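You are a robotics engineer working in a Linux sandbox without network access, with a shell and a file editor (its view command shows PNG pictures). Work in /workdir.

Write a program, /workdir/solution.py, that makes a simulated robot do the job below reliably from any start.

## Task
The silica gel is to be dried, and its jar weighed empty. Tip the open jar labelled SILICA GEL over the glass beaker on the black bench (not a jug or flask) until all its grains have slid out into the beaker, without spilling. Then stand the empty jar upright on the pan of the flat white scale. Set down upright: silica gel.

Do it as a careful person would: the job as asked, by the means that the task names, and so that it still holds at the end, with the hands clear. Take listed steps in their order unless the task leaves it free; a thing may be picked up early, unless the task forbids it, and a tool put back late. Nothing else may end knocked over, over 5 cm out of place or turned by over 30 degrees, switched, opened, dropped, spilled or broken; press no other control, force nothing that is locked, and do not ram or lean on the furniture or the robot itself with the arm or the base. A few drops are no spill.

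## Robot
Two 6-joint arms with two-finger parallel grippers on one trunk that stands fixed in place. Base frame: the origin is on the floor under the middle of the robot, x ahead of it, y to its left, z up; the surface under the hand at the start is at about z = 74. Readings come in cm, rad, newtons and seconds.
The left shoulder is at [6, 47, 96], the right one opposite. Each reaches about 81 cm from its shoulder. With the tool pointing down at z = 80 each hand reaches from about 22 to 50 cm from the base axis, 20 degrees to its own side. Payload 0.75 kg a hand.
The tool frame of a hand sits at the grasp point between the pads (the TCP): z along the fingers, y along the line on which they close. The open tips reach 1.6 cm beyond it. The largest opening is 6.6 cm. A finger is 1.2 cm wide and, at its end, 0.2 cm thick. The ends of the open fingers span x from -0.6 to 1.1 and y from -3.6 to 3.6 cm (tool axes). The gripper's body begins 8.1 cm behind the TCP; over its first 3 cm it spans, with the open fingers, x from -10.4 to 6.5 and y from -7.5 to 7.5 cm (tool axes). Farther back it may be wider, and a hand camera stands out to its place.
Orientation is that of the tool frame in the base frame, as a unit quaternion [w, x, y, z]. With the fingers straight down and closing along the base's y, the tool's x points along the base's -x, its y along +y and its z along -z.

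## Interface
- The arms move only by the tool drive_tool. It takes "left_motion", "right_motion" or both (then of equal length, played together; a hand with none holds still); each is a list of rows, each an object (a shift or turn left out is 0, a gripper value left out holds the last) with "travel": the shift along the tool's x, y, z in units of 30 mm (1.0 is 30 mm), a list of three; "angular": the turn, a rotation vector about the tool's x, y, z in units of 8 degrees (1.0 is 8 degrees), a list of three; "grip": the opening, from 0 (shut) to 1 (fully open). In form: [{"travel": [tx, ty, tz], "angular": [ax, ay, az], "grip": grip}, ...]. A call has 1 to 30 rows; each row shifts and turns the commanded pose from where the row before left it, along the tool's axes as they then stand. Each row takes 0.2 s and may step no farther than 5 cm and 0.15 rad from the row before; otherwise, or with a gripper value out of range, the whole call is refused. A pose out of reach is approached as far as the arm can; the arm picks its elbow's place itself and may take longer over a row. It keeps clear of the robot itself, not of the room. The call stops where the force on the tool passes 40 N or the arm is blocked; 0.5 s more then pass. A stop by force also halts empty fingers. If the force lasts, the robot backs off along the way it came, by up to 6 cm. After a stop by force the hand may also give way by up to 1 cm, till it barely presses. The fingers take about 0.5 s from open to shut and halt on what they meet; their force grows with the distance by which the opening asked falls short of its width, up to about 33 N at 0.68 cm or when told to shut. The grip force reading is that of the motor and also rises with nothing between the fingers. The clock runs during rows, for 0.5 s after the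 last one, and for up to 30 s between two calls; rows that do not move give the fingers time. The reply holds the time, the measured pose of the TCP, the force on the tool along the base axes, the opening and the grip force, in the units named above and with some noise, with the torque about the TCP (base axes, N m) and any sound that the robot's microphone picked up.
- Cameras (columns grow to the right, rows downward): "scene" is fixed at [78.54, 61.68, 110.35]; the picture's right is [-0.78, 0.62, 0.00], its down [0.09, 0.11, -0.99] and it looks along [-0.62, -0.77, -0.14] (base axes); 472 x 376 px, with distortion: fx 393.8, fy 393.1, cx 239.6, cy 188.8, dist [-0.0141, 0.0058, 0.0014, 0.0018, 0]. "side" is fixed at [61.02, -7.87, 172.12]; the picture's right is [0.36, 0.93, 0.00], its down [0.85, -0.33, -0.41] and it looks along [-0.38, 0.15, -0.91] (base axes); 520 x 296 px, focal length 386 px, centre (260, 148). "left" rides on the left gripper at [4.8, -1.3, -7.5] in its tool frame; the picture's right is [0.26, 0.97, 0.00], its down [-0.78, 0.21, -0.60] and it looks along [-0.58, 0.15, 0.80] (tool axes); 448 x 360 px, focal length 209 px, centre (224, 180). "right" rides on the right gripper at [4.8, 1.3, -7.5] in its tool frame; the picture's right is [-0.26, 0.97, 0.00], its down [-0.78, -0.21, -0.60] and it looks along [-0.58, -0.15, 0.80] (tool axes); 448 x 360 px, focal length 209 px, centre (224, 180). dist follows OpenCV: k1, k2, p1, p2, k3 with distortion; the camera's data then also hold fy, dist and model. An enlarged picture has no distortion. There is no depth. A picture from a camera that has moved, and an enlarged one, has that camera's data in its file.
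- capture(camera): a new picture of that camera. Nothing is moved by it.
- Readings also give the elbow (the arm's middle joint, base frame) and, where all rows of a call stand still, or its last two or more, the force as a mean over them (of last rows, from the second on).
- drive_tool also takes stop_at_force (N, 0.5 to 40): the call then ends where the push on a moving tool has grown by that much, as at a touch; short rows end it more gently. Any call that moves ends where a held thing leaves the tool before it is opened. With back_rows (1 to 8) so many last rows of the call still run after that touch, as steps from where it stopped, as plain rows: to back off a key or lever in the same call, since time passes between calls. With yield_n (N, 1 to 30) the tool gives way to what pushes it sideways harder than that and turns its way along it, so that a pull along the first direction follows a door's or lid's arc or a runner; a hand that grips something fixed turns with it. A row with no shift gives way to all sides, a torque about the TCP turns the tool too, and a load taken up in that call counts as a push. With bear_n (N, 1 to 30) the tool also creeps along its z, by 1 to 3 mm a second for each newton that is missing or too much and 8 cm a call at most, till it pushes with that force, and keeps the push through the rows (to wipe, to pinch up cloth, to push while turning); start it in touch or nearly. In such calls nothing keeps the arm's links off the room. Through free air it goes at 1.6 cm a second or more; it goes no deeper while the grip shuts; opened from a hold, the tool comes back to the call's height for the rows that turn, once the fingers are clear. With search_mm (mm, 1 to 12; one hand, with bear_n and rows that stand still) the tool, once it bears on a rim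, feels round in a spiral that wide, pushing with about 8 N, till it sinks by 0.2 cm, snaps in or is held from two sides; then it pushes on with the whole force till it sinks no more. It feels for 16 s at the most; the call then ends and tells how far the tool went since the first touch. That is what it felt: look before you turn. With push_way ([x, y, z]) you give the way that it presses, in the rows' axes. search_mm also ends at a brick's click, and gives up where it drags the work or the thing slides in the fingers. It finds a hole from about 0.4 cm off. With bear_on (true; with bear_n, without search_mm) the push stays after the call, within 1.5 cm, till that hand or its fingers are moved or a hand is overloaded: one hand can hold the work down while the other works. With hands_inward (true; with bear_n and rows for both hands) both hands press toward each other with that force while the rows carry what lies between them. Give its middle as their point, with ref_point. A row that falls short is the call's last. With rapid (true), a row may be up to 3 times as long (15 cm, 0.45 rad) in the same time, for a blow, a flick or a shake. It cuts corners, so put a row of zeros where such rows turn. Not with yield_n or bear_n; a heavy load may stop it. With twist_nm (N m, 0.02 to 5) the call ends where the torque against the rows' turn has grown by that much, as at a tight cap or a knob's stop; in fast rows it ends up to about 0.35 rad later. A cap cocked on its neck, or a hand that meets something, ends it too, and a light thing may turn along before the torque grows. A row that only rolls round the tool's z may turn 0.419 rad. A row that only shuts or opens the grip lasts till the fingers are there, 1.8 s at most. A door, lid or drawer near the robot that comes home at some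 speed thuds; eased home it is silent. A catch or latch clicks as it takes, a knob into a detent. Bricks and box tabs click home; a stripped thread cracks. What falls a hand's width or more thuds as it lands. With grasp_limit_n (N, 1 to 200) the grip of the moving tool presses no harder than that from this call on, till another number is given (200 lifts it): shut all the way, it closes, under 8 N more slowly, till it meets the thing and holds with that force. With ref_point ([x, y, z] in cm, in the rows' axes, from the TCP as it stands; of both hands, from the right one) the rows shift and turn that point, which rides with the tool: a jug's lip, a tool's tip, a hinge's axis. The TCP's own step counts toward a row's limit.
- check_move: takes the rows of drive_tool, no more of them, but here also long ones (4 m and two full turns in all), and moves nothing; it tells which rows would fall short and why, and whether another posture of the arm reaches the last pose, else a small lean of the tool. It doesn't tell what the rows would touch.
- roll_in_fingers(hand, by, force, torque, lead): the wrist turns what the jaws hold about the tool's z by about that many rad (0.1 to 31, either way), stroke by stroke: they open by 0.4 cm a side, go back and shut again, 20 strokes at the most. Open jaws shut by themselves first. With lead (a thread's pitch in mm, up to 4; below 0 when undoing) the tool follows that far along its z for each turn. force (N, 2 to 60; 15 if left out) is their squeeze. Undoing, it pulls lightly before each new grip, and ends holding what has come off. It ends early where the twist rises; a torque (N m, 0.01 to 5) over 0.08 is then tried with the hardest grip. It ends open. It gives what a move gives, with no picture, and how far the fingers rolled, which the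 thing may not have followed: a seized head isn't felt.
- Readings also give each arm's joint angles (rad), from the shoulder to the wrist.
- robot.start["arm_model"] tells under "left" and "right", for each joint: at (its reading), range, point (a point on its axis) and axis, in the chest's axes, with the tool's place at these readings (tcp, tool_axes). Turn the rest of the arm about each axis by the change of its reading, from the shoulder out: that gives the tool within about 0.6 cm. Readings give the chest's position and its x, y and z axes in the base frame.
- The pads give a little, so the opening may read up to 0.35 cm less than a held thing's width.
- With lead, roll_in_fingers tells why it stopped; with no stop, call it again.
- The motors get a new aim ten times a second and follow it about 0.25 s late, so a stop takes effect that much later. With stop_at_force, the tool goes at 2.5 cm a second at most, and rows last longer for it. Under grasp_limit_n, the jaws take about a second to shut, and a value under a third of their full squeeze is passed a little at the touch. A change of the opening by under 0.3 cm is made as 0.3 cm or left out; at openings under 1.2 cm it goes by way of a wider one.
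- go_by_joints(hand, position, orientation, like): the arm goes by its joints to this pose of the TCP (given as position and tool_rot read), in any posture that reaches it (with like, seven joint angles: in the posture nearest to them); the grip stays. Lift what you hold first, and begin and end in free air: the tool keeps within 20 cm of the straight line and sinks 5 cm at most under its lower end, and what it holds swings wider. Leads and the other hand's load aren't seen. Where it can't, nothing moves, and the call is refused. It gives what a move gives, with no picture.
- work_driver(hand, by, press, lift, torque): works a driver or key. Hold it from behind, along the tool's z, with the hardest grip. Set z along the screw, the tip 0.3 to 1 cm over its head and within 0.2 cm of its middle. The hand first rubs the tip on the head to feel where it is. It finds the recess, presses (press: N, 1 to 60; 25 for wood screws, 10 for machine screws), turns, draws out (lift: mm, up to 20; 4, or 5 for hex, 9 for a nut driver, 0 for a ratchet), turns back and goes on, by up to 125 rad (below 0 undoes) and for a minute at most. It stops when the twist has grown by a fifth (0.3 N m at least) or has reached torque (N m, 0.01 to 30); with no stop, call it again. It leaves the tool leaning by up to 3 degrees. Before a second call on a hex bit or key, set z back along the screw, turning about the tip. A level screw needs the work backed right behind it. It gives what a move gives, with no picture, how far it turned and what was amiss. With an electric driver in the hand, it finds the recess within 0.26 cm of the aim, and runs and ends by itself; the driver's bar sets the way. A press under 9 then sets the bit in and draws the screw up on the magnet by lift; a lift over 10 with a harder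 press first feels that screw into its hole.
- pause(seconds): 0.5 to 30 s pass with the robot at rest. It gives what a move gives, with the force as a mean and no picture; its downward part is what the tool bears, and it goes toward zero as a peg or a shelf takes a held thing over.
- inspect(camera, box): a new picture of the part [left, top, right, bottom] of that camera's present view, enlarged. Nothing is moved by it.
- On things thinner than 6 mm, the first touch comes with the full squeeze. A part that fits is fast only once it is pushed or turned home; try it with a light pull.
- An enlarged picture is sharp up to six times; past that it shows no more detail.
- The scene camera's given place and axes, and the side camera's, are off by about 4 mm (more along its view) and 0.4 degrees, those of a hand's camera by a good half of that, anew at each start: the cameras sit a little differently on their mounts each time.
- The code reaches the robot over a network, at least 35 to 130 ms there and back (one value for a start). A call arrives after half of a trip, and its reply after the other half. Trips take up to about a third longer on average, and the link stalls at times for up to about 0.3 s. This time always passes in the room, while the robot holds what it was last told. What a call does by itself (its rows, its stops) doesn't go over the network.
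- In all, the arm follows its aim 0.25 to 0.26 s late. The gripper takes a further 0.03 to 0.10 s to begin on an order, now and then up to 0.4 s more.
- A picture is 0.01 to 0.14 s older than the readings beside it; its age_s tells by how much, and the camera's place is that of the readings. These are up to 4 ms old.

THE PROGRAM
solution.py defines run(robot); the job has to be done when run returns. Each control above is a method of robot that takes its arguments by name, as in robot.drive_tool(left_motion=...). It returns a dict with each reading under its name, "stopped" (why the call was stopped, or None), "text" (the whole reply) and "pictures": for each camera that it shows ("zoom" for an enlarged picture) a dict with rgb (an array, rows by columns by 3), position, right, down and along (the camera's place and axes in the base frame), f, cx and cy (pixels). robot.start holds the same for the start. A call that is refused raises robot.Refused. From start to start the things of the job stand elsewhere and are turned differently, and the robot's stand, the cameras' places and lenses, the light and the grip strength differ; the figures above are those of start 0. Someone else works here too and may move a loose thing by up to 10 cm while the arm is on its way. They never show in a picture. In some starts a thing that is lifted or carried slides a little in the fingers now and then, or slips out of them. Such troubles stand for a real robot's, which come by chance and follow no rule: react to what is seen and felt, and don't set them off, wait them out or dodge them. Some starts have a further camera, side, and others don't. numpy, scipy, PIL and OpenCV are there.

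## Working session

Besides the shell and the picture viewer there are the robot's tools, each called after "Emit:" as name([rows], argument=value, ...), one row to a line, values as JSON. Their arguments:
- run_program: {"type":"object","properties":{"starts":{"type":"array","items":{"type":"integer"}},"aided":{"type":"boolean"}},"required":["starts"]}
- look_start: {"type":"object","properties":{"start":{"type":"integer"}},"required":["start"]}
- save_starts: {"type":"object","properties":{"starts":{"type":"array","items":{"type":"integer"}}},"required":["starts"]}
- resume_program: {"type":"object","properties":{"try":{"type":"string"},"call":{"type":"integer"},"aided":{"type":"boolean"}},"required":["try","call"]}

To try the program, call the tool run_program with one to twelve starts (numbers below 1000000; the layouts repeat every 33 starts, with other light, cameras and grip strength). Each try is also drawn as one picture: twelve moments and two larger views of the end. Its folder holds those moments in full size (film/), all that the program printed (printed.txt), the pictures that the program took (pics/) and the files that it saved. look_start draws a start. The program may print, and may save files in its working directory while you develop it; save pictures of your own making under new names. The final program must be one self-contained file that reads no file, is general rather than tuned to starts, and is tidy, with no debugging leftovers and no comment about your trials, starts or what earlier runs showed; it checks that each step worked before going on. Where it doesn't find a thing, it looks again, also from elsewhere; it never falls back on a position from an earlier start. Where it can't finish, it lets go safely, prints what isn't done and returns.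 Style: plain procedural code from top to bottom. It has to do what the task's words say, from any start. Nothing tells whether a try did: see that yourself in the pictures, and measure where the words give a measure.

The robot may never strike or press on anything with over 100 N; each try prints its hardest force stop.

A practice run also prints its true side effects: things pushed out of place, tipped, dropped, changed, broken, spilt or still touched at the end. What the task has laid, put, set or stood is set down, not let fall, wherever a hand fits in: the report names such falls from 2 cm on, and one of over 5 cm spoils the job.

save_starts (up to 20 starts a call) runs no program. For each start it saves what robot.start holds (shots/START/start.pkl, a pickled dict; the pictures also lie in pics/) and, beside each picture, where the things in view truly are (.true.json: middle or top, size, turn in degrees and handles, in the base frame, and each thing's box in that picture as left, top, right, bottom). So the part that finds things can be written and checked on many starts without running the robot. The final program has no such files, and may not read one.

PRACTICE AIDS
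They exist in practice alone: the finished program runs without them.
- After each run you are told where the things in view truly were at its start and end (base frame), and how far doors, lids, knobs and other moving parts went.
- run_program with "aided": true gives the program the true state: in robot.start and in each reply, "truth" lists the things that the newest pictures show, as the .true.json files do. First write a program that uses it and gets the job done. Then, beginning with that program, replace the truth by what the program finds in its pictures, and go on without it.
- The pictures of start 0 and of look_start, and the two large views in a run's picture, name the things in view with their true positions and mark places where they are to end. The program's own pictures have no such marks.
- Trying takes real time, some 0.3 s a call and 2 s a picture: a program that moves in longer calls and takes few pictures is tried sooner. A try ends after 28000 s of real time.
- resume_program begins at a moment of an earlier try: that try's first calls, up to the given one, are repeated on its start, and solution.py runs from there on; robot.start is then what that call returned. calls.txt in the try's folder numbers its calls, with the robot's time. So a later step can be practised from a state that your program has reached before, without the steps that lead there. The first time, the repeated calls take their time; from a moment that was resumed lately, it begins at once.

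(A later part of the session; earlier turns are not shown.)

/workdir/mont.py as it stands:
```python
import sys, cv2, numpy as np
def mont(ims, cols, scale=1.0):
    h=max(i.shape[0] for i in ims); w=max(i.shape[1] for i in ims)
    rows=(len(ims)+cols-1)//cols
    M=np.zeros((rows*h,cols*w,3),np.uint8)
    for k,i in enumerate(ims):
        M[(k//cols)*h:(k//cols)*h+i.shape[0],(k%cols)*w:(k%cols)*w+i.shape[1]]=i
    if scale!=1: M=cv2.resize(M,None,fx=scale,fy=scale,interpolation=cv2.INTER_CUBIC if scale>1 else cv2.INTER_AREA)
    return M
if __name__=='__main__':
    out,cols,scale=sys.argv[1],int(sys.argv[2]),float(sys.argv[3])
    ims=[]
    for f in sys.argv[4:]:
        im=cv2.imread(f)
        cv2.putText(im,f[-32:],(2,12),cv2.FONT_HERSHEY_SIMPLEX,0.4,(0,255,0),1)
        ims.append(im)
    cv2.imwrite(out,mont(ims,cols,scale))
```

Emit:
run_program(starts=[186253,190775,195298,199820,204342,208866,213389,217912,222435,226957,231480,236002])

```text
start 186253: the program ran to its end; ended at 130 s after 166 calls; force stops 0; side effects: none; picture: runs/031_start186253/film.png
truly, at the start (base frame, cm): silica gel jar middle [43.0, 4.1, 78.6], turned 105.0 degrees; lab beaker middle [45.7, 13.7, 78.7], turned -103.0 degrees; bench scale pan top [32.3, -17.0, 75.8], turned -90.0 degrees; bench scale middle [30.5, -17.0, 74.9], turned -90.0 degrees; bench scale tare button middle [21.9, -22.5, 75.9], slid to -0.0 (shut 0.0, open 0.2); soapy water tray middle [47.8, -20.0, 76.1], turned -90.0 degrees; slit foam collar middle [66.5, -18.7, 90.7]; foam pad middle [66.2, -18.4, 88.2]; ultrasonic cleaner lid middle [66.2, -19.6, 86.7], turned to -0.0 degrees (shut 0.0, open 100.0); lab thermometer middle [21.0, 30.0, 74.5], turned -90.0 degrees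; ultrasonic cleaner start key middle [65.4, -9.3, 81.5], slid to -0.0 (shut 0.0, open 0.2)
truly, at the end (base frame, cm): silica gel jar middle [32.8, -16.2, 80.4], turned 145.0 degrees; lab beaker middle [45.7, 13.7, 78.7], turned -103.0 degrees; bench scale pan top [32.3, -17.0, 75.8], turned -90.0 degrees; front organiser lid middle [59.7, 47.7, 89.6], turned to -0.0 degrees (shut 0.0, open 100.0); measuring jug middle [54.0, -45.0, 81.2], turned -70.0 degrees; lab thermometer middle [21.0, 30.0, 74.5], turned -90.0 degrees; bench scale tare button middle [21.9, -22.5, 75.9], slid to -0.0 (shut 0.0, open 0.2); lid middle [49.0, 56.0, 82.9], turned -90.0 degrees; bench scale middle [30.5, -17.0, 74.9], turned -90.0 degrees; water jug middle [28.5, -64.5, 84.5], turned -140.0 degrees; soapy water tray middle [47.8, -20.0, 76.1], turned -90.0 degrees; second organiser lid middle [65.4, 47.7, 89.6], turned to -0.0 degrees (shut 0.0, open 100.0); slit foam collar middle [66.5, -18.7, 90.7]; silica sand jar middle [49.0, 56.0, 78.6], turned -90.0 degrees; foam pad middle [66.2, -18.4, 88.2]; ultrasonic cleaner lid middle [66.2, -19.6, 86.7], turned to -0.0 degrees (shut 0.0, open 100.0)
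truly, parts that move: bench scale tare button slides from 0 (shut) to 2 (open) mm: -0 at the start, -0 to -0 on the way, -0 at the end; ultrasonic cleaner lid turns from 0 (shut) to 100 (open) degrees: -0 at the start, -0 to -0 on the way, -0 at the end; ultrasonic cleaner start key slides from 0 (shut) to 2 (open) mm: -0 at the start, -0 to -0 on the way, -0 at the end; front organiser lid turns from 0 (shut) to 100 (open) degrees: -0 at the start, -0 to -0 on the way, -0 at the end; second organiser lid turns from 0 (shut) to 100 (open) degrees: -0 at the start, -0 to -0 on the way, -0 at the end; spare valve knob turns from 0 (shut) to 180 (open) degrees: -0 at the start, -0 to -0 on the way, -0 at the end; third organiser lid turns from 0 (shut) to 100 (open) degrees: -0 at the start, -0 to -0 on the way, -0 at the end
Done: the gel is poured and the jar stands on the scale.

start 190775: the program ran to its end; ended at 129 s after 165 calls; force stops 0; side effects: none; picture: runs/031_start190775/film.png
truly, at the start (base frame, cm): silica gel jar middle [45.1, -1.2, 78.6], turned -72.0 degrees; lab beaker middle [44.6, 10.1, 78.7], turned -161.0 degrees; bench scale pan top [32.3, -17.0, 75.8], turned -90.0 degrees; bench scale middle [30.5, -17.0, 74.9], turned -90.0 degrees; bench scale tare button middle [21.9, -22.5, 75.9], slid to -0.0 (shut 0.0, open 0.2); soapy water tray middle [47.8, -20.0, 76.1], turned -90.0 degrees; slit foam collar middle [66.5, -18.7, 90.7]; foam pad middle [66.2, -18.4, 88.2]; lab thermometer middle [21.0, 30.0, 74.5], turned -90.0 degrees; ultrasonic cleaner lid middle [66.2, -19.6, 86.7], turned to -0.0 degrees (shut 0.0, open 100.0); ultrasonic cleaner start key middle [65.4, -9.3, 81.5], slid to -0.0 (shut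 0.0, open 0.2)
truly, at the end (base frame, cm): silica gel jar middle [33.0, -16.0, 80.4], turned -3.0 degrees; lab beaker middle [44.6, 10.1, 78.7], turned -161.0 degrees; bench scale pan top [32.3, -17.0, 75.8], turned -90.0 degrees; front organiser lid middle [59.7, 47.7, 89.6], turned to -0.0 degrees (shut 0.0, open 100.0); lab thermometer middle [21.0, 30.0, 74.5], turned -90.0 degrees; lid middle [49.0, 56.0, 82.9], turned -90.0 degrees; measuring jug middle [54.0, -45.0, 81.2], turned -70.0 degrees; bench scale tare button middle [21.9, -22.5, 75.9], slid to -0.0 (shut 0.0, open 0.2); bench scale middle [30.5, -17.0, 74.9], turned -90.0 degrees; second organiser lid middle [65.4, 47.7, 89.6], turned to -0.0 degrees (shut 0.0, open 100.0); water jug middle [28.5, -64.5, 84.5], turned -140.0 degrees; soapy water tray middle [47.8, -20.0, 76.1], turned -90.0 degrees; silica sand jar middle [49.0, 56.0, 78.6], turned -90.0 degrees; slit foam collar middle [66.5, -18.7, 90.7]; foam pad middle [66.2, -18.4, 88.2]; marker pen middle [55.5, 22.5, 74.9], turned -82.0 degrees
truly, parts that move: bench scale tare button slides from 0 (shut) to 2 (open) mm: -0 at the start, -0 to -0 on the way, -0 at the end; ultrasonic cleaner lid turns from 0 (shut) to 100 (open) degrees: -0 at the start, -0 to -0 on the way, -0 at the end; ultrasonic cleaner start key slides from 0 (shut) to 2 (open) mm: -0 at the start, -0 to -0 on the way, -0 at the end; front organiser lid turns from 0 (shut) to 100 (open) degrees: -0 at the start, -0 to -0 on the way, -0 at the end; second organiser lid turns from 0 (shut) to 100 (open) degrees: -0 at the start, -0 to -0 on the way, -0 at the end; spare valve knob turns from 0 (shut) to 180 (open) degrees: -0 at the start, -0 to -0 on the way,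 -0 at the end
Done: the gel is poured and the jar stands on the scale.

start 195298: the program ran to its end; ended at 125 s after 161 calls; force stops 0; side effects: none; picture: runs/031_start195298/film.png
truly, at the start (base frame, cm): silica gel jar middle [48.9, 3.1, 78.6], turned 89.0 degrees; lab beaker middle [43.9, 17.9, 78.7], turned -30.0 degrees; bench scale pan top [32.3, -17.0, 75.8], turned -90.0 degrees; lab thermometer middle [21.0, 30.0, 74.5], turned -90.0 degrees; bench scale middle [30.5, -17.0, 74.9], turned -90.0 degrees; bench scale tare button middle [21.9, -22.5, 75.9], slid to -0.0 (shut 0.0, open 0.2); marker pen middle [55.5, 22.5, 74.9], turned -82.0 degrees; soapy water tray middle [47.8, -20.0, 76.1], turned -90.0 degrees
truly, at the end (base frame, cm): silica gel jar middle [32.6, -17.2, 80.4], turned 37.0 degrees; lab beaker middle [43.9, 17.9, 78.7], turned -30.0 degrees; bench scale pan top [32.3, -17.0, 75.8], turned -90.0 degrees; front organiser lid middle [59.7, 47.7, 89.6], turned to -0.0 degrees (shut 0.0, open 100.0); measuring jug middle [54.0, -45.0, 81.2], turned -70.0 degrees; lab thermometer middle [21.0, 30.0, 74.5], turned -90.0 degrees; lid middle [49.0, 56.0, 82.9], turned -90.0 degrees; bench scale middle [30.5, -17.0, 74.9], turned -90.0 degrees; second organiser lid middle [65.4, 47.7, 89.6], turned to -0.0 degrees (shut 0.0, open 100.0); water jug middle [28.5, -64.5, 84.5], turned -140.0 degrees; soapy water tray middle [47.8, -20.0, 76.1], turned -90.0 degrees; slit foam collar middle [66.5, -18.6, 90.7]; silica sand jar middle [49.0, 56.0, 78.6], turned -90.0 degrees; foam pad middle [66.2, -18.4, 88.2]; marker pen middle [55.5, 22.5, 74.9], turned -82.0 degrees; ultrasonic cleaner lid middle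 [66.2, -19.6, 86.7], turned to -0.0 degrees (shut 0.0, open 100.0)
truly, parts that move: bench scale tare button slides from 0 (shut) to 2 (open) mm: -0 at the start, -0 to -0 on the way, -0 at the end; front organiser lid turns from 0 (shut) to 100 (open) degrees: -0 at the start, -0 to -0 on the way, -0 at the end; second organiser lid turns from 0 (shut) to 100 (open) degrees: -0 at the start, -0 to -0 on the way, -0 at the end; ultrasonic cleaner start key slides from 0 (shut) to 2 (open) mm: -0 at the start, -0 to -0 on the way, -0 at the end; spare valve knob turns from 0 (shut) to 180 (open) degrees: -0 at the start, -0 to -0 on the way, -0 at the end; ultrasonic cleaner lid turns from 0 (shut) to 100 (open) degrees: -0 at the start, -0 to -0 on the way, -0 at the end; third organiser lid turns from 0 (shut) to 100 (open) degrees: -0 at the start, -0 to -0 on the way, -0 at the end; rear organiser lid turns from 0 (shut) to 100 (open) degrees: -0 at the start, -0 to -0 on the way, -0 at the end
Done: the gel is poured and the jar stands on the scale.

start 199820: the program ran to its end; ended at 134 s after 164 calls; force stops 0; side effects: none; picture: runs/031_start199820/film.png
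truly, at the start (base frame, cm): silica gel jar middle [43.0, 6.4, 78.6], turned -79.0 degrees; lab beaker middle [44.7, 17.9, 78.7], turned 44.0 degrees; bench scale pan top [32.3, -17.0, 75.8], turned -90.0 degrees; bench scale middle [30.5, -17.0, 74.9], turned -90.0 degrees; bench scale tare button middle [21.9, -22.5, 75.9], slid to -0.0 (shut 0.0, open 0.2); lab thermometer middle [21.0, 30.0, 74.5], turned -90.0 degrees; soapy water tray middle [47.8, -20.0, 76.1], turned -90.0 degrees; slit foam collar middle [66.5, -18.7, 90.7]
truly, at the end (base frame, cm): silica gel jar middle [33.0, -17.1, 80.4], turned -134.0 degrees; lab beaker middle [44.7, 17.9, 78.7], turned 44.0 degrees; bench scale pan top [32.3, -17.0, 75.8], turned -90.0 degrees; front organiser lid middle [59.7, 47.7, 89.6], turned to -0.0 degrees (shut 0.0, open 100.0); measuring jug middle [54.0, -45.0, 81.2], turned -70.0 degrees; bench scale tare button middle [21.9, -22.5, 75.9], slid to -0.0 (shut 0.0, open 0.2); lab thermometer middle [21.0, 30.0, 74.5], turned -90.0 degrees; lid middle [49.0, 56.0, 82.9], turned -90.0 degrees; bench scale middle [30.5, -17.0, 74.9], turned -90.0 degrees; water jug middle [28.5, -64.5, 84.5], turned -140.0 degrees; soapy water tray middle [47.8, -20.0, 76.1], turned -90.0 degrees; second organiser lid middle [65.4, 47.7, 89.6], turned to -0.0 degrees (shut 0.0, open 100.0); slit foam collar middle [66.5, -18.7, 90.7]; silica sand jar middle [49.0, 56.0, 78.6], turned -90.0 degrees; foam pad middle [66.2, -18.4, 88.2]; ultrasonic cleaner lid middle [66.2, -19.6, 86.7], turned to -0.0 degrees (shut 0.0, open 100.0)
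truly, parts that move: bench scale tare button slides from 0 (shut) to 2 (open) mm: -0 at the start, -0 to -0 on the way, -0 at the end; front organiser lid turns from 0 (shut) to 100 (open) degrees: -0 at the start, -0 to -0 on the way, -0 at the end; second organiser lid turns from 0 (shut) to 100 (open) degrees: -0 at the start, -0 to -0 on the way, -0 at the end; ultrasonic cleaner lid turns from 0 (shut) to 100 (open) degrees: -0 at the start, -0 to -0 on the way, -0 at the end; third organiser lid turns from 0 (shut) to 100 (open) degrees: -0 at the start, -0 to -0 on the way, -0 at the end; ultrasonic cleaner start key slides from 0 (shut) to 2 (open) mm: -0 at the start, -0 to -0 on the way, -0 at the end; spare valve knob turns from 0 (shut) to 180 (open) degrees: -0 at the start, -0 to -0 on the way, -0 at the end; rear organiser lid turns from 0 (shut) to 100 (open) degrees: -0 at the start, -0 to -0 on the way, -0 at the end
Done: the gel is poured and the jar stands on the scale.

start 204342: the program ran to its end; ended at 133 s after 169 calls; force stops 0; side effects: none; picture: runs/031_start204342/film.png
truly, at the start (base frame, cm): silica gel jar middle [50.9, 11.2, 78.6], turned 94.0 degrees; lab beaker middle [49.3, 29.8, 78.7], turned 172.0 degrees; bench scale pan top [37.3, -12.0, 75.8], turned -90.0 degrees; bench scale middle [35.5, -12.0, 74.9], turned -90.0 degrees; bench scale tare button middle [26.9, -17.5, 75.9], slid to -0.0 (shut 0.0, open 0.2); lab thermometer middle [26.0, 35.0, 74.5], turned -90.0 degrees; soapy water tray middle [52.8, -15.0, 76.1], turned -90.0 degrees
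truly, at the end (base frame, cm): silica gel jar middle [37.2, -12.5, 80.4], turned 70.0 degrees; lab beaker middle [49.3, 29.8, 78.7], turned 172.0 degrees; bench scale pan top [37.3, -12.0, 75.8], turned -90.0 degrees; lab thermometer middle [26.0, 35.0, 74.5], turned -90.0 degrees; water jug middle [33.5, -59.5, 84.5], turned -140.0 degrees; bench scale tare button middle [26.9, -17.5, 75.9], slid to -0.0 (shut 0.0, open 0.2); measuring jug middle [59.0, -40.0, 81.2], turned -70.0 degrees; front organiser lid middle [64.7, 52.7, 89.6], turned to -0.0 degrees (shut 0.0, open 100.0); bench scale middle [35.5, -12.0, 74.9], turned -90.0 degrees; lid middle [54.0, 61.0, 82.9], turned -90.0 degrees; wash bottle middle [54.0, -57.1, 84.5], turned -50.0 degrees
truly, parts that move: bench scale tare button slides from 0 (shut) to 2 (open) mm: -0 at the start, -0 to -0 on the way, -0 at the end; front organiser lid turns from 0 (shut) to 100 (open) degrees: -0 at the start, -0 to -0 on the way, -0 at the end; second organiser lid turns from 0 (shut) to 100 (open) degrees: -0 at the start, -0 to -0 on the way, -0 at the end; third organiser lid turns from 0 (shut) to 100 (open) degrees: -0 at the start, -0 to -0 on the way, -0 at the end; ultrasonic cleaner start key slides from 0 (shut) to 2 (open) mm: -0 at the start, -0 to -0 on the way, -0 at the end; spare valve knob turns from 0 (shut) to 180 (open) degrees: -0 at the start, -0 to -0 on the way, -0 at the end; ultrasonic cleaner lid turns from 0 (shut) to 100 (open) degrees: -0 at the start, -0 to -0 on the way, -0 at the end; rear organiser lid turns from 0 (shut) to 100 (open) degrees: -0 at the start, -0 to -0 on the way, -0 at the end
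Done: the gel is poured and the jar stands on the scale.

start 208866: the program ran to its end; ended at 122 s after 162 calls; force stops 0; side effects: none; picture: runs/031_start208866/film.png
truly, at the start (base frame, cm): silica gel jar middle [47.4, -1.5, 78.6], turned 3.0 degrees; lab beaker middle [44.2, 19.7, 78.7], turned 27.0 degrees; bench scale pan top [32.3, -17.0, 75.8], turned -90.0 degrees; bench scale middle [30.5, -17.0, 74.9], turned -90.0 degrees; lab thermometer middle [21.0, 30.0, 74.5], turned -90.0 degrees; bench scale tare button middle [21.9, -22.5, 75.9], slid to -0.0 (shut 0.0, open 0.2); marker pen middle [55.5, 22.5, 74.9], turned -82.0 degrees; soapy water tray middle [47.8, -20.0, 76.1], turned -90.0 degrees
truly, at the end (base frame, cm): silica gel jar middle [31.9, -17.5, 80.4], turned -29.0 degrees; lab beaker middle [44.2, 19.7, 78.7], turned 27.0 degrees; bench scale pan top [32.3, -17.0, 75.8], turned -90.0 degrees; front organiser lid middle [59.7, 47.7, 89.6], turned to -0.0 degrees (shut 0.0, open 100.0); measuring jug middle [54.0, -45.0, 81.2], turned -70.0 degrees; lab thermometer middle [21.0, 30.0, 74.5], turned -90.0 degrees; bench scale tare button middle [21.9, -22.5, 75.9], slid to -0.0 (shut 0.0, open 0.2); lid middle [49.0, 56.0, 82.9], turned -90.0 degrees; bench scale middle [30.5, -17.0, 74.9], turned -90.0 degrees; water jug middle [28.5, -64.5, 84.5], turned -140.0 degrees; soapy water tray middle [47.8, -20.0, 76.1], turned -90.0 degrees; second organiser lid middle [65.4, 47.7, 89.6], turned to -0.0 degrees (shut 0.0, open 100.0); slit foam collar middle [66.5, -18.7, 90.7]; silica sand jar middle [49.0, 56.0, 78.6], turned -90.0 degrees; foam pad middle [66.2, -18.4, 88.2]; ultrasonic cleaner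 lid middle [66.2, -19.6, 86.7], turned to -0.0 degrees (shut 0.0, open 100.0)
truly, parts that move: bench scale tare button slides from 0 (shut) to 2 (open) mm: -0 at the start, -0 to -0 on the way, -0 at the end; front organiser lid turns from 0 (shut) to 100 (open) degrees: -0 at the start, -0 to -0 on the way, -0 at the end; second organiser lid turns from 0 (shut) to 100 (open) degrees: -0 at the start, -0 to -0 on the way, -0 at the end; ultrasonic cleaner lid turns from 0 (shut) to 100 (open) degrees: -0 at the start, -0 to -0 on the way, -0 at the end; third organiser lid turns from 0 (shut) to 100 (open) degrees: -0 at the start, -0 to -0 on the way, -0 at the end; spare valve knob turns from 0 (shut) to 180 (open) degrees: -0 at the start, -0 to -0 on the way, -0 at the end; ultrasonic cleaner start key slides from 0 (shut) to 2 (open) mm: -0 at the start, -0 to -0 on the way, -0 at the end; rear organiser lid turns from 0 (shut) to 100 (open) degrees: -0 at the start, -0 to -0 on the way, -0 at the end
Done: the gel is poured and the jar stands on the scale.

start 213389: the program ran to its end; ended at 118 s after 163 calls; force stops 0; side effects: none; picture: runs/031_start213389/film.png
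truly, at the start (base frame, cm): silica gel jar middle [51.2, -7.3, 78.6], turned -85.0 degrees; lab beaker middle [51.6, 26.6, 78.7], turned -46.0 degrees; bench scale pan top [37.3, -17.0, 75.8], turned -90.0 degrees; bench scale tare button middle [26.9, -22.5, 75.9], slid to -0.0 (shut 0.0, open 0.2); bench scale middle [35.5, -17.0, 74.9], turned -90.0 degrees; lab thermometer middle [26.0, 30.0, 74.5], turned -90.0 degrees; soapy water tray middle [52.8, -20.0, 76.1], turned -90.0 degrees
truly, at the end (base frame, cm): silica gel jar middle [37.0, -17.7, 80.4], turned -101.0 degrees; lab beaker middle [51.6, 26.6, 78.7], turned -46.0 degrees; bench scale pan top [37.3, -17.0, 75.8], turned -90.0 degrees; lab thermometer middle [26.0, 30.0, 74.5], turned -90.0 degrees; bench scale tare button middle [26.9, -22.5, 75.9], slid to -0.0 (shut 0.0, open 0.2); bench scale middle [35.5, -17.0, 74.9], turned -90.0 degrees; water jug middle [33.5, -64.5, 84.5], turned -140.0 degrees; measuring jug middle [59.0, -45.0, 81.2], turned -70.0 degrees; front organiser lid middle [64.7, 47.7, 89.6], turned to -0.0 degrees (shut 0.0, open 100.0); lid middle [54.0, 56.0, 82.9], turned -90.0 degrees; soapy water tray middle [52.8, -20.0, 76.1], turned -90.0 degrees
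truly, parts that move: bench scale tare button slides from 0 (shut) to 2 (open) mm: -0 at the start, -0 to -0 on the way, -0 at the end; front organiser lid turns from 0 (shut) to 100 (open) degrees: -0 at the start, -0 to -0 on the way, -0 at the end; second organiser lid turns from 0 (shut) to 100 (open) degrees: -0 at the start, -0 to -0 on the way, -0 at the end; third organiser lid turns from 0 (shut) to 100 (open) degrees: -0 at the start, -0 to -0 on the way, -0 at the end; ultrasonic cleaner start key slides from 0 (shut) to 2 (open) mm: -0 at the start, -0 to -0 on the way, -0 at the end; ultrasonic cleaner lid turns from 0 (shut) to 100 (open) degrees: -0 at the start, -0 to -0 on the way, -0 at the end; spare valve knob turns from 0 (shut) to 180 (open) degrees: -0 at the start, -0 to -0 on the way, -0 at the end; rear organiser lid turns from 0 (shut) to 100 (open) degrees: -0 at the start, -0 to -0 on the way, -0 at the end
Done: the gel is poured and the jar stands on the scale.

start 217912: the program ran to its end; ended at 120 s after 162 calls; force stops 0; side effects: none; picture: runs/031_start217912/film.png
truly, at the start (base frame, cm): silica gel jar middle [50.2, 4.3, 78.6], turned 70.0 degrees; lab beaker middle [45.2, 16.4, 78.7], turned 16.0 degrees; bench scale pan top [32.3, -12.0, 75.8], turned -90.0 degrees; bench scale middle [30.5, -12.0, 74.9], turned -90.0 degrees; bench scale tare button middle [21.9, -17.5, 75.9], slid to -0.0 (shut 0.0, open 0.2); lab thermometer middle [21.0, 35.0, 74.5], turned -90.0 degrees; soapy water tray middle [47.8, -15.0, 76.1], turned -90.0 degrees; slit foam collar middle [66.5, -13.6, 90.7]; foam pad middle [66.2, -13.4, 88.2]
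truly, at the end (base frame, cm): silica gel jar middle [32.1, -12.7, 80.4], turned -16.0 degrees; lab beaker middle [45.2, 16.4, 78.7], turned 15.0 degrees; bench scale pan top [32.3, -12.0, 75.8], turned -90.0 degrees; measuring jug middle [54.0, -40.0, 81.2], turned -70.0 degrees; water jug middle [28.5, -59.5, 84.5], turned -140.0 degrees; lab thermometer middle [21.0, 35.0, 74.5], turned -90.0 degrees; front organiser lid middle [59.7, 52.7, 89.6], turned to -0.0 degrees (shut 0.0, open 100.0); bench scale tare button middle [21.9, -17.5, 75.9], slid to -0.0 (shut 0.0, open 0.2); wash bottle middle [49.1, -57.1, 84.5], turned -50.0 degrees; bench scale middle [30.5, -12.0, 74.9], turned -90.0 degrees; lid middle [49.0, 61.0, 82.9], turned -90.0 degrees; soapy water tray middle [47.8, -15.0, 76.1], turned -90.0 degrees; marker pen middle [55.5, 27.5, 74.9], turned -82.0 degrees; second organiser lid middle [65.4, 52.7, 89.6], turned to -0.0 degrees (shut 0.0, open 100.0); slit foam collar middle [66.5, -13.6, 90.7]
truly, parts that move: bench scale tare button slides from 0 (shut) to 2 (open) mm: -0 at the start, -0 to -0 on the way, -0 at the end; front organiser lid turns from 0 (shut) to 100 (open) degrees: -0 at the start, -0 to -0 on the way, -0 at the end; second organiser lid turns from 0 (shut) to 100 (open) degrees: -0 at the start, -0 to -0 on the way, -0 at the end; ultrasonic cleaner start key slides from 0 (shut) to 2 (open) mm: -0 at the start, -0 to -0 on the way, -0 at the end; ultrasonic cleaner lid turns from 0 (shut) to 100 (open) degrees: -0 at the start, -0 to -0 on the way, -0 at the end; spare valve knob turns from 0 (shut) to 180 (open) degrees: -0 at the start, -0 to -0 on the way, -0 at the end; third organiser lid turns from 0 (shut) to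 100 (open) degrees: -0 at the start, -0 to -0 on the way, -0 at the end
Done: the gel is poured and the jar stands on the scale.

start 222435: the program ran to its end; ended at 123 s after 164 calls; force stops 0; side effects: none; picture: runs/031_start222435/film.png
truly, at the start (base frame, cm): silica gel jar middle [48.0, 10.3, 78.6], turned 43.0 degrees; lab beaker middle [43.9, 27.4, 78.7], turned -153.0 degrees; bench scale pan top [32.3, -12.0, 75.8], turned -90.0 degrees; bench scale middle [30.5, -12.0, 74.9], turned -90.0 degrees; bench scale tare button middle [21.9, -17.5, 75.9], slid to -0.0 (shut 0.0, open 0.2); soapy water tray middle [47.8, -15.0, 76.1], turned -90.0 degrees; lab thermometer middle [21.0, 35.0, 74.5], turned -90.0 degrees; slit foam collar middle [66.5, -13.7, 90.7]; foam pad middle [66.2, -13.4, 88.2]; ultrasonic cleaner lid middle [66.2, -14.6, 86.7], turned to -0.0 degrees (shut 0.0, open 100.0)
truly, at the end (base frame, cm): silica gel jar middle [31.7, -12.4, 80.4], turned -32.0 degrees; lab beaker middle [43.9, 27.4, 78.7], turned -153.0 degrees; bench scale pan top [32.3, -12.0, 75.8], turned -90.0 degrees; measuring jug middle [54.0, -40.0, 81.2], turned -70.0 degrees; water jug middle [28.5, -59.5, 84.5], turned -140.0 degrees; lab thermometer middle [21.0, 35.0, 74.5], turned -90.0 degrees; front organiser lid middle [59.7, 52.7, 89.6], turned to -0.0 degrees (shut 0.0, open 100.0); wash bottle middle [49.0, -57.1, 84.5], turned -50.0 degrees; lid middle [49.0, 61.0, 82.9], turned -90.0 degrees; bench scale middle [30.5, -12.0, 74.9], turned -90.0 degrees; marker pen middle [55.5, 27.5, 74.9], turned -82.0 degrees; soapy water tray middle [47.8, -15.0, 76.1], turned -90.0 degrees; second organiser lid middle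 [65.4, 52.7, 89.6], turned to -0.0 degrees (shut 0.0, open 100.0); slit foam collar middle [66.5, -13.7, 90.7]
truly, parts that move: bench scale tare button slides from 0 (shut) to 2 (open) mm: -0 at the start, -0 to -0 on the way, -0 at the end; ultrasonic cleaner lid turns from 0 (shut) to 100 (open) degrees: -0 at the start, -0 to -0 on the way, -0 at the end; front organiser lid turns from 0 (shut) to 100 (open) degrees: -0 at the start, -0 to -0 on the way, -0 at the end; second organiser lid turns from 0 (shut) to 100 (open) degrees: -0 at the start, -0 to -0 on the way, -0 at the end; third organiser lid turns from 0 (shut) to 100 (open) degrees: -0 at the start, -0 to -0 on the way, -0 at the end; ultrasonic cleaner start key slides from 0 (shut) to 2 (open) mm: -0 at the start, -0 to -0 on the way, -0 at the end; spare valve knob turns from 0 (shut) to 180 (open) degrees: -0 at the start, -0 to -0 on the way, -0 at the end; rear organiser lid turns from 0 (shut) to 100 (open) degrees: -0 at the start, -0 to -0 on the way, -0 at the end
Done: the gel is poured and the jar stands on the scale.

start 226957: the program ran to its end; ended at 138 s after 163 calls; force stops 0; side effects: none; picture: runs/031_start226957/film.png
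truly, at the start (base frame, cm): silica gel jar middle [50.1, 2.5, 78.6], turned -149.0 degrees; lab beaker middle [51.0, 13.1, 78.7], turned -8.0 degrees; bench scale pan top [32.3, -12.0, 75.8], turned -90.0 degrees; bench scale middle [30.5, -12.0, 74.9], turned -90.0 degrees; bench scale tare button middle [21.9, -17.5, 75.9], slid to -0.0 (shut 0.0, open 0.2); soapy water tray middle [47.8, -15.0, 76.1], turned -90.0 degrees; lab thermometer middle [21.0, 35.0, 74.5], turned -90.0 degrees; marker pen middle [55.5, 27.5, 74.9], turned -82.0 degrees; slit foam collar middle [66.5, -13.7, 90.7]; foam pad middle [66.2, -13.4, 88.2]; ultrasonic cleaner lid middle [66.2, -14.6, 86.7], turned to -0.0 degrees (shut 0.0, open 100.0)
truly, at the end (base frame, cm): silica gel jar middle [32.4, -11.6, 80.4], turned 120.0 degrees; lab beaker middle [51.0, 13.1, 78.7], turned -8.0 degrees; bench scale pan top [32.3, -12.0, 75.8], turned -90.0 degrees; measuring jug middle [54.0, -40.0, 81.2], turned -70.0 degrees; water jug middle [28.5, -59.5, 84.5], turned -140.0 degrees; lab thermometer middle [21.0, 35.0, 74.5], turned -90.0 degrees; front organiser lid middle [59.7, 52.7, 89.6], turned to -0.0 degrees (shut 0.0, open 100.0); bench scale tare button middle [21.9, -17.5, 75.9], slid to -0.0 (shut 0.0, open 0.2); wash bottle middle [49.0, -57.1, 84.5], turned -50.0 degrees; bench scale middle [30.5, -12.0, 74.9], turned -90.0 degrees; lid middle [49.0, 61.0, 82.9], turned -90.0 degrees; soapy water tray middle [47.8, -15.0, 76.1], turned -90.0 degrees; marker pen middle [55.5, 27.5, 74.9], turned -82.0 degrees; second organiser lid middle [65.4, 52.7, 89.6], turned to -0.0 degrees (shut 0.0, open 100.0); slit foam collar middle [66.5, -13.7, 90.7]
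truly, parts that move: bench scale tare button slides from 0 (shut) to 2 (open) mm: -0 at the start, -0 to -0 on the way, -0 at the end; ultrasonic cleaner lid turns from 0 (shut) to 100 (open) degrees: -0 at the start, -0 to -0 on the way, -0 at the end; front organiser lid turns from 0 (shut) to 100 (open) degrees: -0 at the start, -0 to -0 on the way, -0 at the end; second organiser lid turns from 0 (shut) to 100 (open) degrees: -0 at the start, -0 to -0 on the way, -0 at the end; ultrasonic cleaner start key slides from 0 (shut) to 2 (open) mm: -0 at the start, -0 to -0 on the way, -0 at the end; spare valve knob turns from 0 (shut) to 180 (open) degrees: -0 at the start, -0 to -0 on the way, -0 at the end; third organiser lid turns from 0 (shut) to 100 (open) degrees: -0 at the start, -0 to -0 on the way, -0 at the end
Done: the gel is poured and the jar stands on the scale.

start 231480: the program ran to its end; ended at 121 s after 161 calls; force stops 0; side effects: none; picture: runs/031_start231480/film.png
truly, at the start (base frame, cm): silica gel jar middle [44.1, 3.2, 78.6], turned -47.0 degrees; lab beaker middle [46.5, 24.7, 78.7], turned -13.0 degrees; bench scale pan top [32.3, -12.0, 75.8], turned -90.0 degrees; bench scale middle [30.5, -12.0, 74.9], turned -90.0 degrees; bench scale tare button middle [21.9, -17.5, 75.9], slid to -0.0 (shut 0.0, open 0.2); soapy water tray middle [47.8, -15.0, 76.1], turned -90.0 degrees; lab thermometer middle [21.0, 35.0, 74.5], turned -90.0 degrees; slit foam collar middle [66.5, -13.6, 90.7]; foam pad middle [66.2, -13.4, 88.2]; ultrasonic cleaner lid middle [66.2, -14.6, 86.7], turned to -0.0 degrees (shut 0.0, open 100.0)
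truly, at the end (base frame, cm): silica gel jar middle [32.4, -11.8, 80.4], turned -89.0 degrees; lab beaker middle [46.5, 24.7, 78.7], turned -13.0 degrees; bench scale pan top [32.3, -12.0, 75.8], turned -90.0 degrees; measuring jug middle [54.0, -40.0, 81.2], turned -70.0 degrees; water jug middle [28.5, -59.5, 84.5], turned -140.0 degrees; lab thermometer middle [21.0, 35.0, 74.5], turned -90.0 degrees; front organiser lid middle [59.7, 52.7, 89.6], turned to -0.0 degrees (shut 0.0, open 100.0); bench scale tare button middle [21.9, -17.5, 75.9], slid to -0.0 (shut 0.0, open 0.2); lid middle [49.0, 61.0, 82.9], turned -90.0 degrees; bench scale middle [30.5, -12.0, 74.9], turned -90.0 degrees; wash bottle middle [49.1, -57.1, 84.5], turned -50.0 degrees; soapy water tray middle [47.8, -15.0, 76.1], turned -90.0 degrees; second organiser lid middle [65.4, 52.7, 89.6], turned to -0.0 degrees (shut 0.0, open 100.0); marker pen middle [55.5, 27.5, 74.9], turned -82.0 degrees; slit foam collar middle [66.5, -13.6, 90.7]
truly, parts that move: bench scale tare button slides from 0 (shut) to 2 (open) mm: -0 at the start, -0 to -0 on the way, -0 at the end; ultrasonic cleaner lid turns from 0 (shut) to 100 (open) degrees: -0 at the start, -0 to -0 on the way, -0 at the end; front organiser lid turns from 0 (shut) to 100 (open) degrees: -0 at the start, -0 to -0 on the way, -0 at the end; second organiser lid turns from 0 (shut) to 100 (open) degrees: -0 at the start, -0 to -0 on the way, -0 at the end; third organiser lid turns from 0 (shut) to 100 (open) degrees: -0 at the start, -0 to -0 on the way, -0 at the end; ultrasonic cleaner start key slides from 0 (shut) to 2 (open) mm: -0 at the start, -0 to -0 on the way, -0 at the end; spare valve knob turns from 0 (shut) to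 180 (open) degrees: -0 at the start, -0 to -0 on the way, -0 at the end; rear organiser lid turns from 0 (shut) to 100 (open) degrees: -0 at the start, -0 to -0 on the way, -0 at the end
Done: the gel is poured and the jar stands on the scale.

start 236002: the program ran to its end; ended at 182 s after 251 calls; force stops 0; side effects: none; picture: runs/031_start236002/film.png
truly, at the start (base frame, cm): silica gel jar middle [50.8, 12.5, 78.6], turned 57.0 degrees; lab beaker middle [44.0, 28.5, 78.7], turned 108.0 degrees; bench scale pan top [32.3, -12.0, 75.8], turned -90.0 degrees; bench scale middle [30.5, -12.0, 74.9], turned -90.0 degrees; bench scale tare button middle [21.9, -17.5, 75.9], slid to -0.0 (shut 0.0, open 0.2); lab thermometer middle [21.0, 35.0, 74.5], turned -90.0 degrees; marker pen middle [55.5, 27.5, 74.9], turned -82.0 degrees; soapy water tray middle [47.8, -15.0, 76.1], turned -90.0 degrees; front organiser lid middle [59.7, 52.7, 89.6], turned to -0.0 degrees (shut 0.0, open 100.0); slit foam collar middle [66.5, -13.6, 90.7]; foam pad middle [66.2, -13.4, 88.2]; ultrasonic cleaner lid middle [66.2, -14.6, 86.7], turned to -0.0 degrees (shut 0.0, open 100.0)
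truly, at the end (base frame, cm): silica gel jar middle [32.4, -12.7, 80.4], turned 7.0 degrees; lab beaker middle [44.0, 28.5, 78.7], turned 108.0 degrees; bench scale pan top [32.3, -12.0, 75.8], turned -90.0 degrees; measuring jug middle [54.0, -40.0, 81.2], turned -70.0 degrees; water jug middle [28.5, -59.5, 84.5], turned -140.0 degrees; lab thermometer middle [21.0, 35.0, 74.5], turned -90.0 degrees; front organiser lid middle [59.7, 52.7, 89.6], turned to -0.0 degrees (shut 0.0, open 100.0); bench scale tare button middle [21.9, -17.5, 75.9], slid to -0.0 (shut 0.0, open 0.2); wash bottle middle [49.1, -57.1, 84.5], turned -50.0 degrees; bench scale middle [30.5, -12.0, 74.9], turned -90.0 degrees; lid middle [49.0, 61.0, 82.9], turned -90.0 degrees; soapy water tray middle [47.8, -15.0, 76.1], turned -90.0 degrees; marker pen middle [55.5, 27.5, 74.9], turned -82.0 degrees; second organiser lid middle [65.4, 52.7, 89.6], turned to -0.0 degrees (shut 0.0, open 100.0); slit foam collar middle [66.5, -13.6, 90.7]
truly, parts that move: bench scale tare button slides from 0 (shut) to 2 (open) mm: -0 at the start, -0 to -0 on the way, -0 at the end; front organiser lid turns from 0 (shut) to 100 (open) degrees: -0 at the start, -0 to -0 on the way, -0 at the end; ultrasonic cleaner lid turns from 0 (shut) to 100 (open) degrees: -0 at the start, -0 to -0 on the way, -0 at the end; second organiser lid turns from 0 (shut) to 100 (open) degrees: -0 at the start, -0 to -0 on the way, -0 at the end; third organiser lid turns from 0 (shut) to 100 (open) degrees: -0 at the start, -0 to -0 on the way, -0 at the end; spare valve knob turns from 0 (shut) to 180 (open) degrees: -0 at the start, -0 to -0 on the way, -0 at the end; ultrasonic cleaner start key slides from 0 (shut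) to 2 (open) mm: -0 at the start, -0 to -0 on the way, -0 at the end; rear organiser lid turns from 0 (shut) to 100 (open) degrees: -0 at the start, -0 to -0 on the way, -0 at the end
The jar sits badly in the fingers and is put back.
Done: the gel is poured and the jar stands on the scale.
```

```bash
cd /workdir; ls runs/031_start186253/pics | tail -24; ls runs/031_start186253/film; cat zm.py; cat runs/031_start186253/pics/$(ls runs/031_start186253/pics | grep json | tail -1) | head -c 600; tail -20 runs/031_start186253/calls.txt | cut -c1-160
```

```text
175_zoom.json
175_zoom.png
176_zoom.json
176_zoom.png
177_zoom.json
177_zoom.png
178_zoom.json
178_zoom.png
179_zoom.json
179_zoom.png
180_zoom.json
180_zoom.png
181_zoom.json
181_zoom.png
182_zoom.json
182_zoom.png
183_zoom.json
183_zoom.png
184_zoom.json
184_zoom.png
185_zoom.json
185_zoom.png
186_zoom.json
186_zoom.png
00_0s.png
01_12s.png
02_23s.png
03_34s.png
04_44s.png
05_57s.png
06_62s.png
07_73s.png
08_89s.png
09_104s.png
10_116s.png
11_130s.png
import cv2,glob,json,sys
from mont import mont
d='runs/%s/pics/'%sys.argv[1]; a,b=int(sys.argv[2]),int(sys.argv[3]); size=int(sys.argv[4]) if len(sys.argv)>4 else 300; cols=int(sys.argv[5]) if len(sys.argv)>5 else 4
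fs=sorted(glob.glob(d+'*_zoom.png'))
sel=[f for f in fs if a<=int(f.split('/')[-1].split('_')[0])<=b]
ims=[]
for f in sel:
    im=cv2.imread(f); s=size/max(im.shape[:2]); im=cv2.resize(im,None,fx=s,fy=s,interpolation=cv2.INTER_AREA)
    cv2.putText(im,f.split('/')[-1][:3],(2,14),0,0.55,(0,255,0),1); ims.append(im)
cv2.imwrite('v/a.png',mont(ims,cols))
{"position": [28.36, 40.38, 115.55], "right": [0.7821, 0.6187, -0.0738], "down": [0.3687, -0.364, 0.8553], "along": [0.5024, -0.6961, -0.5128], "f": 336.9, "cx": 361.0, "cy": 290.1, "age_s": 0.046}145 116.0 s drive_tool
146 117.0 s drive_tool
147 117.9 s drive_tool
148 118.8 s drive_tool
149 120.0 s drive_tool
150 120.9 s drive_tool
151 125.3 s drive_tool
152 128.4 s go_by_joints
153 128.4 s inspect
154 128.7 s inspect
155 128.9 s inspect
156 129.2 s inspect
157 129.4 s inspect
158 129.4 s inspect
159 129.5 s inspect
160 129.6 s inspect
161 129.7 s inspect
162 129.8 s inspect
163 129.8 s inspect
164 129.9 s inspect
```

```bash
cd /workdir; cat > fin.py <<'E'
import cv2,glob,sys,numpy as np
from mont import mont
runs=sorted(glob.glob(sys.argv[1]))[int(sys.argv[2]):int(sys.argv[3])]
ims=[]
for d in runs:
    fs=sorted(glob.glob(d+'/pics/*_zoom.png'))[-12:]
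    for k in (1,2,4,5,7):
        im=cv2.imread(fs[k]); h,w=im.shape[:2]; s=300/max(h,w); im=cv2.resize(im,None,fx=s,fy=s,interpolation=cv2.INTER_AREA)
        c=np.zeros((250,300,3),np.uint8); im=im[-250:]; c[:im.shape[0],:im.shape[1]]=im
        cv2.putText(c,d.split('start')[-1],(2,14),0,0.55,(0,255,0),1); ims.append(c)
cv2.imwrite('v/a.png',mont(ims,5))
E
python3 fin.py 'runs/031_*' 0 6
```

```text
(no output)
```

View /workdir/v/a.png

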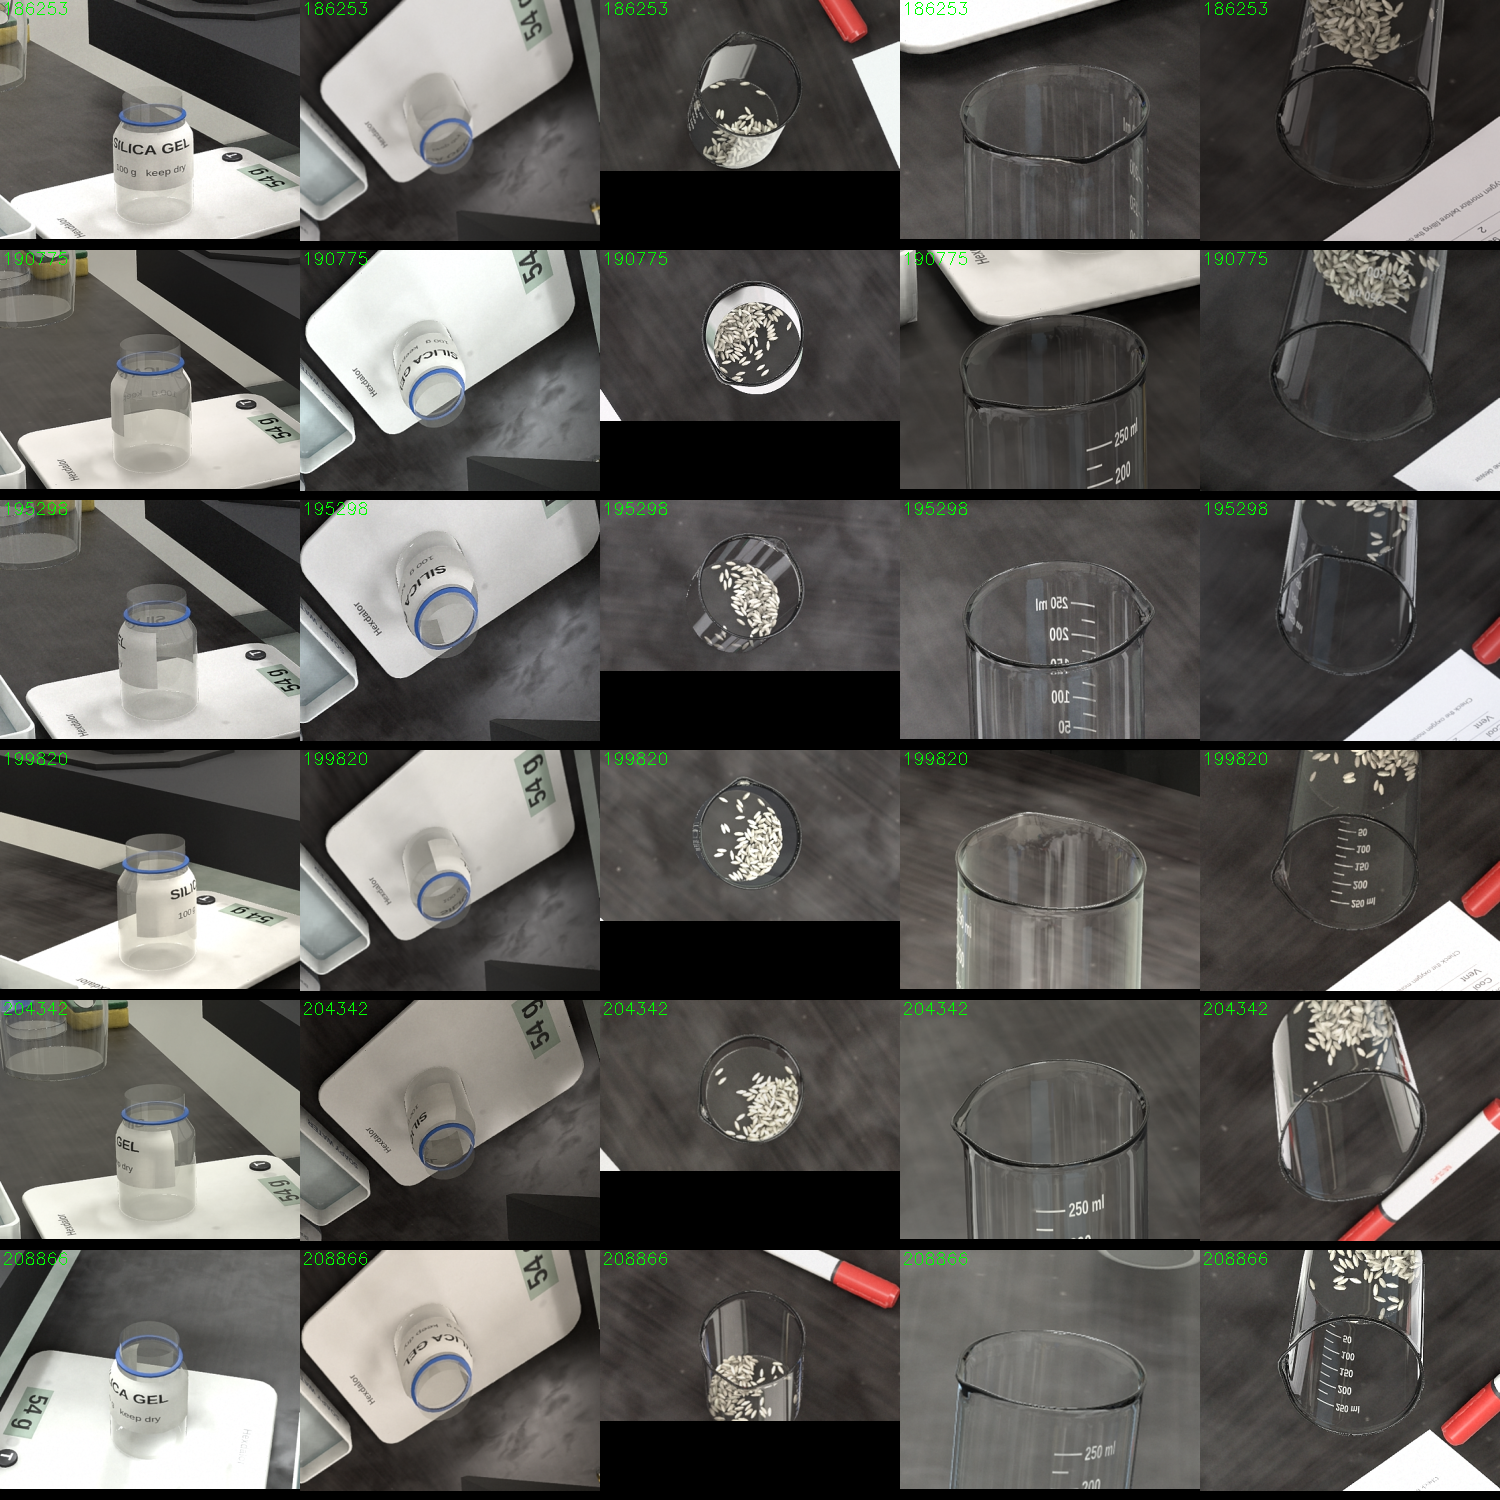

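```bash
cd /workdir; sed -i 's/for k in (1,2,4,5,7)/for k in (1,2,4,8)/; s/mont(ims,5)/mont(ims,4)/' fin.py; python3 fin.py 'runs/031_*' 6 12
```

```text
(no output)
```

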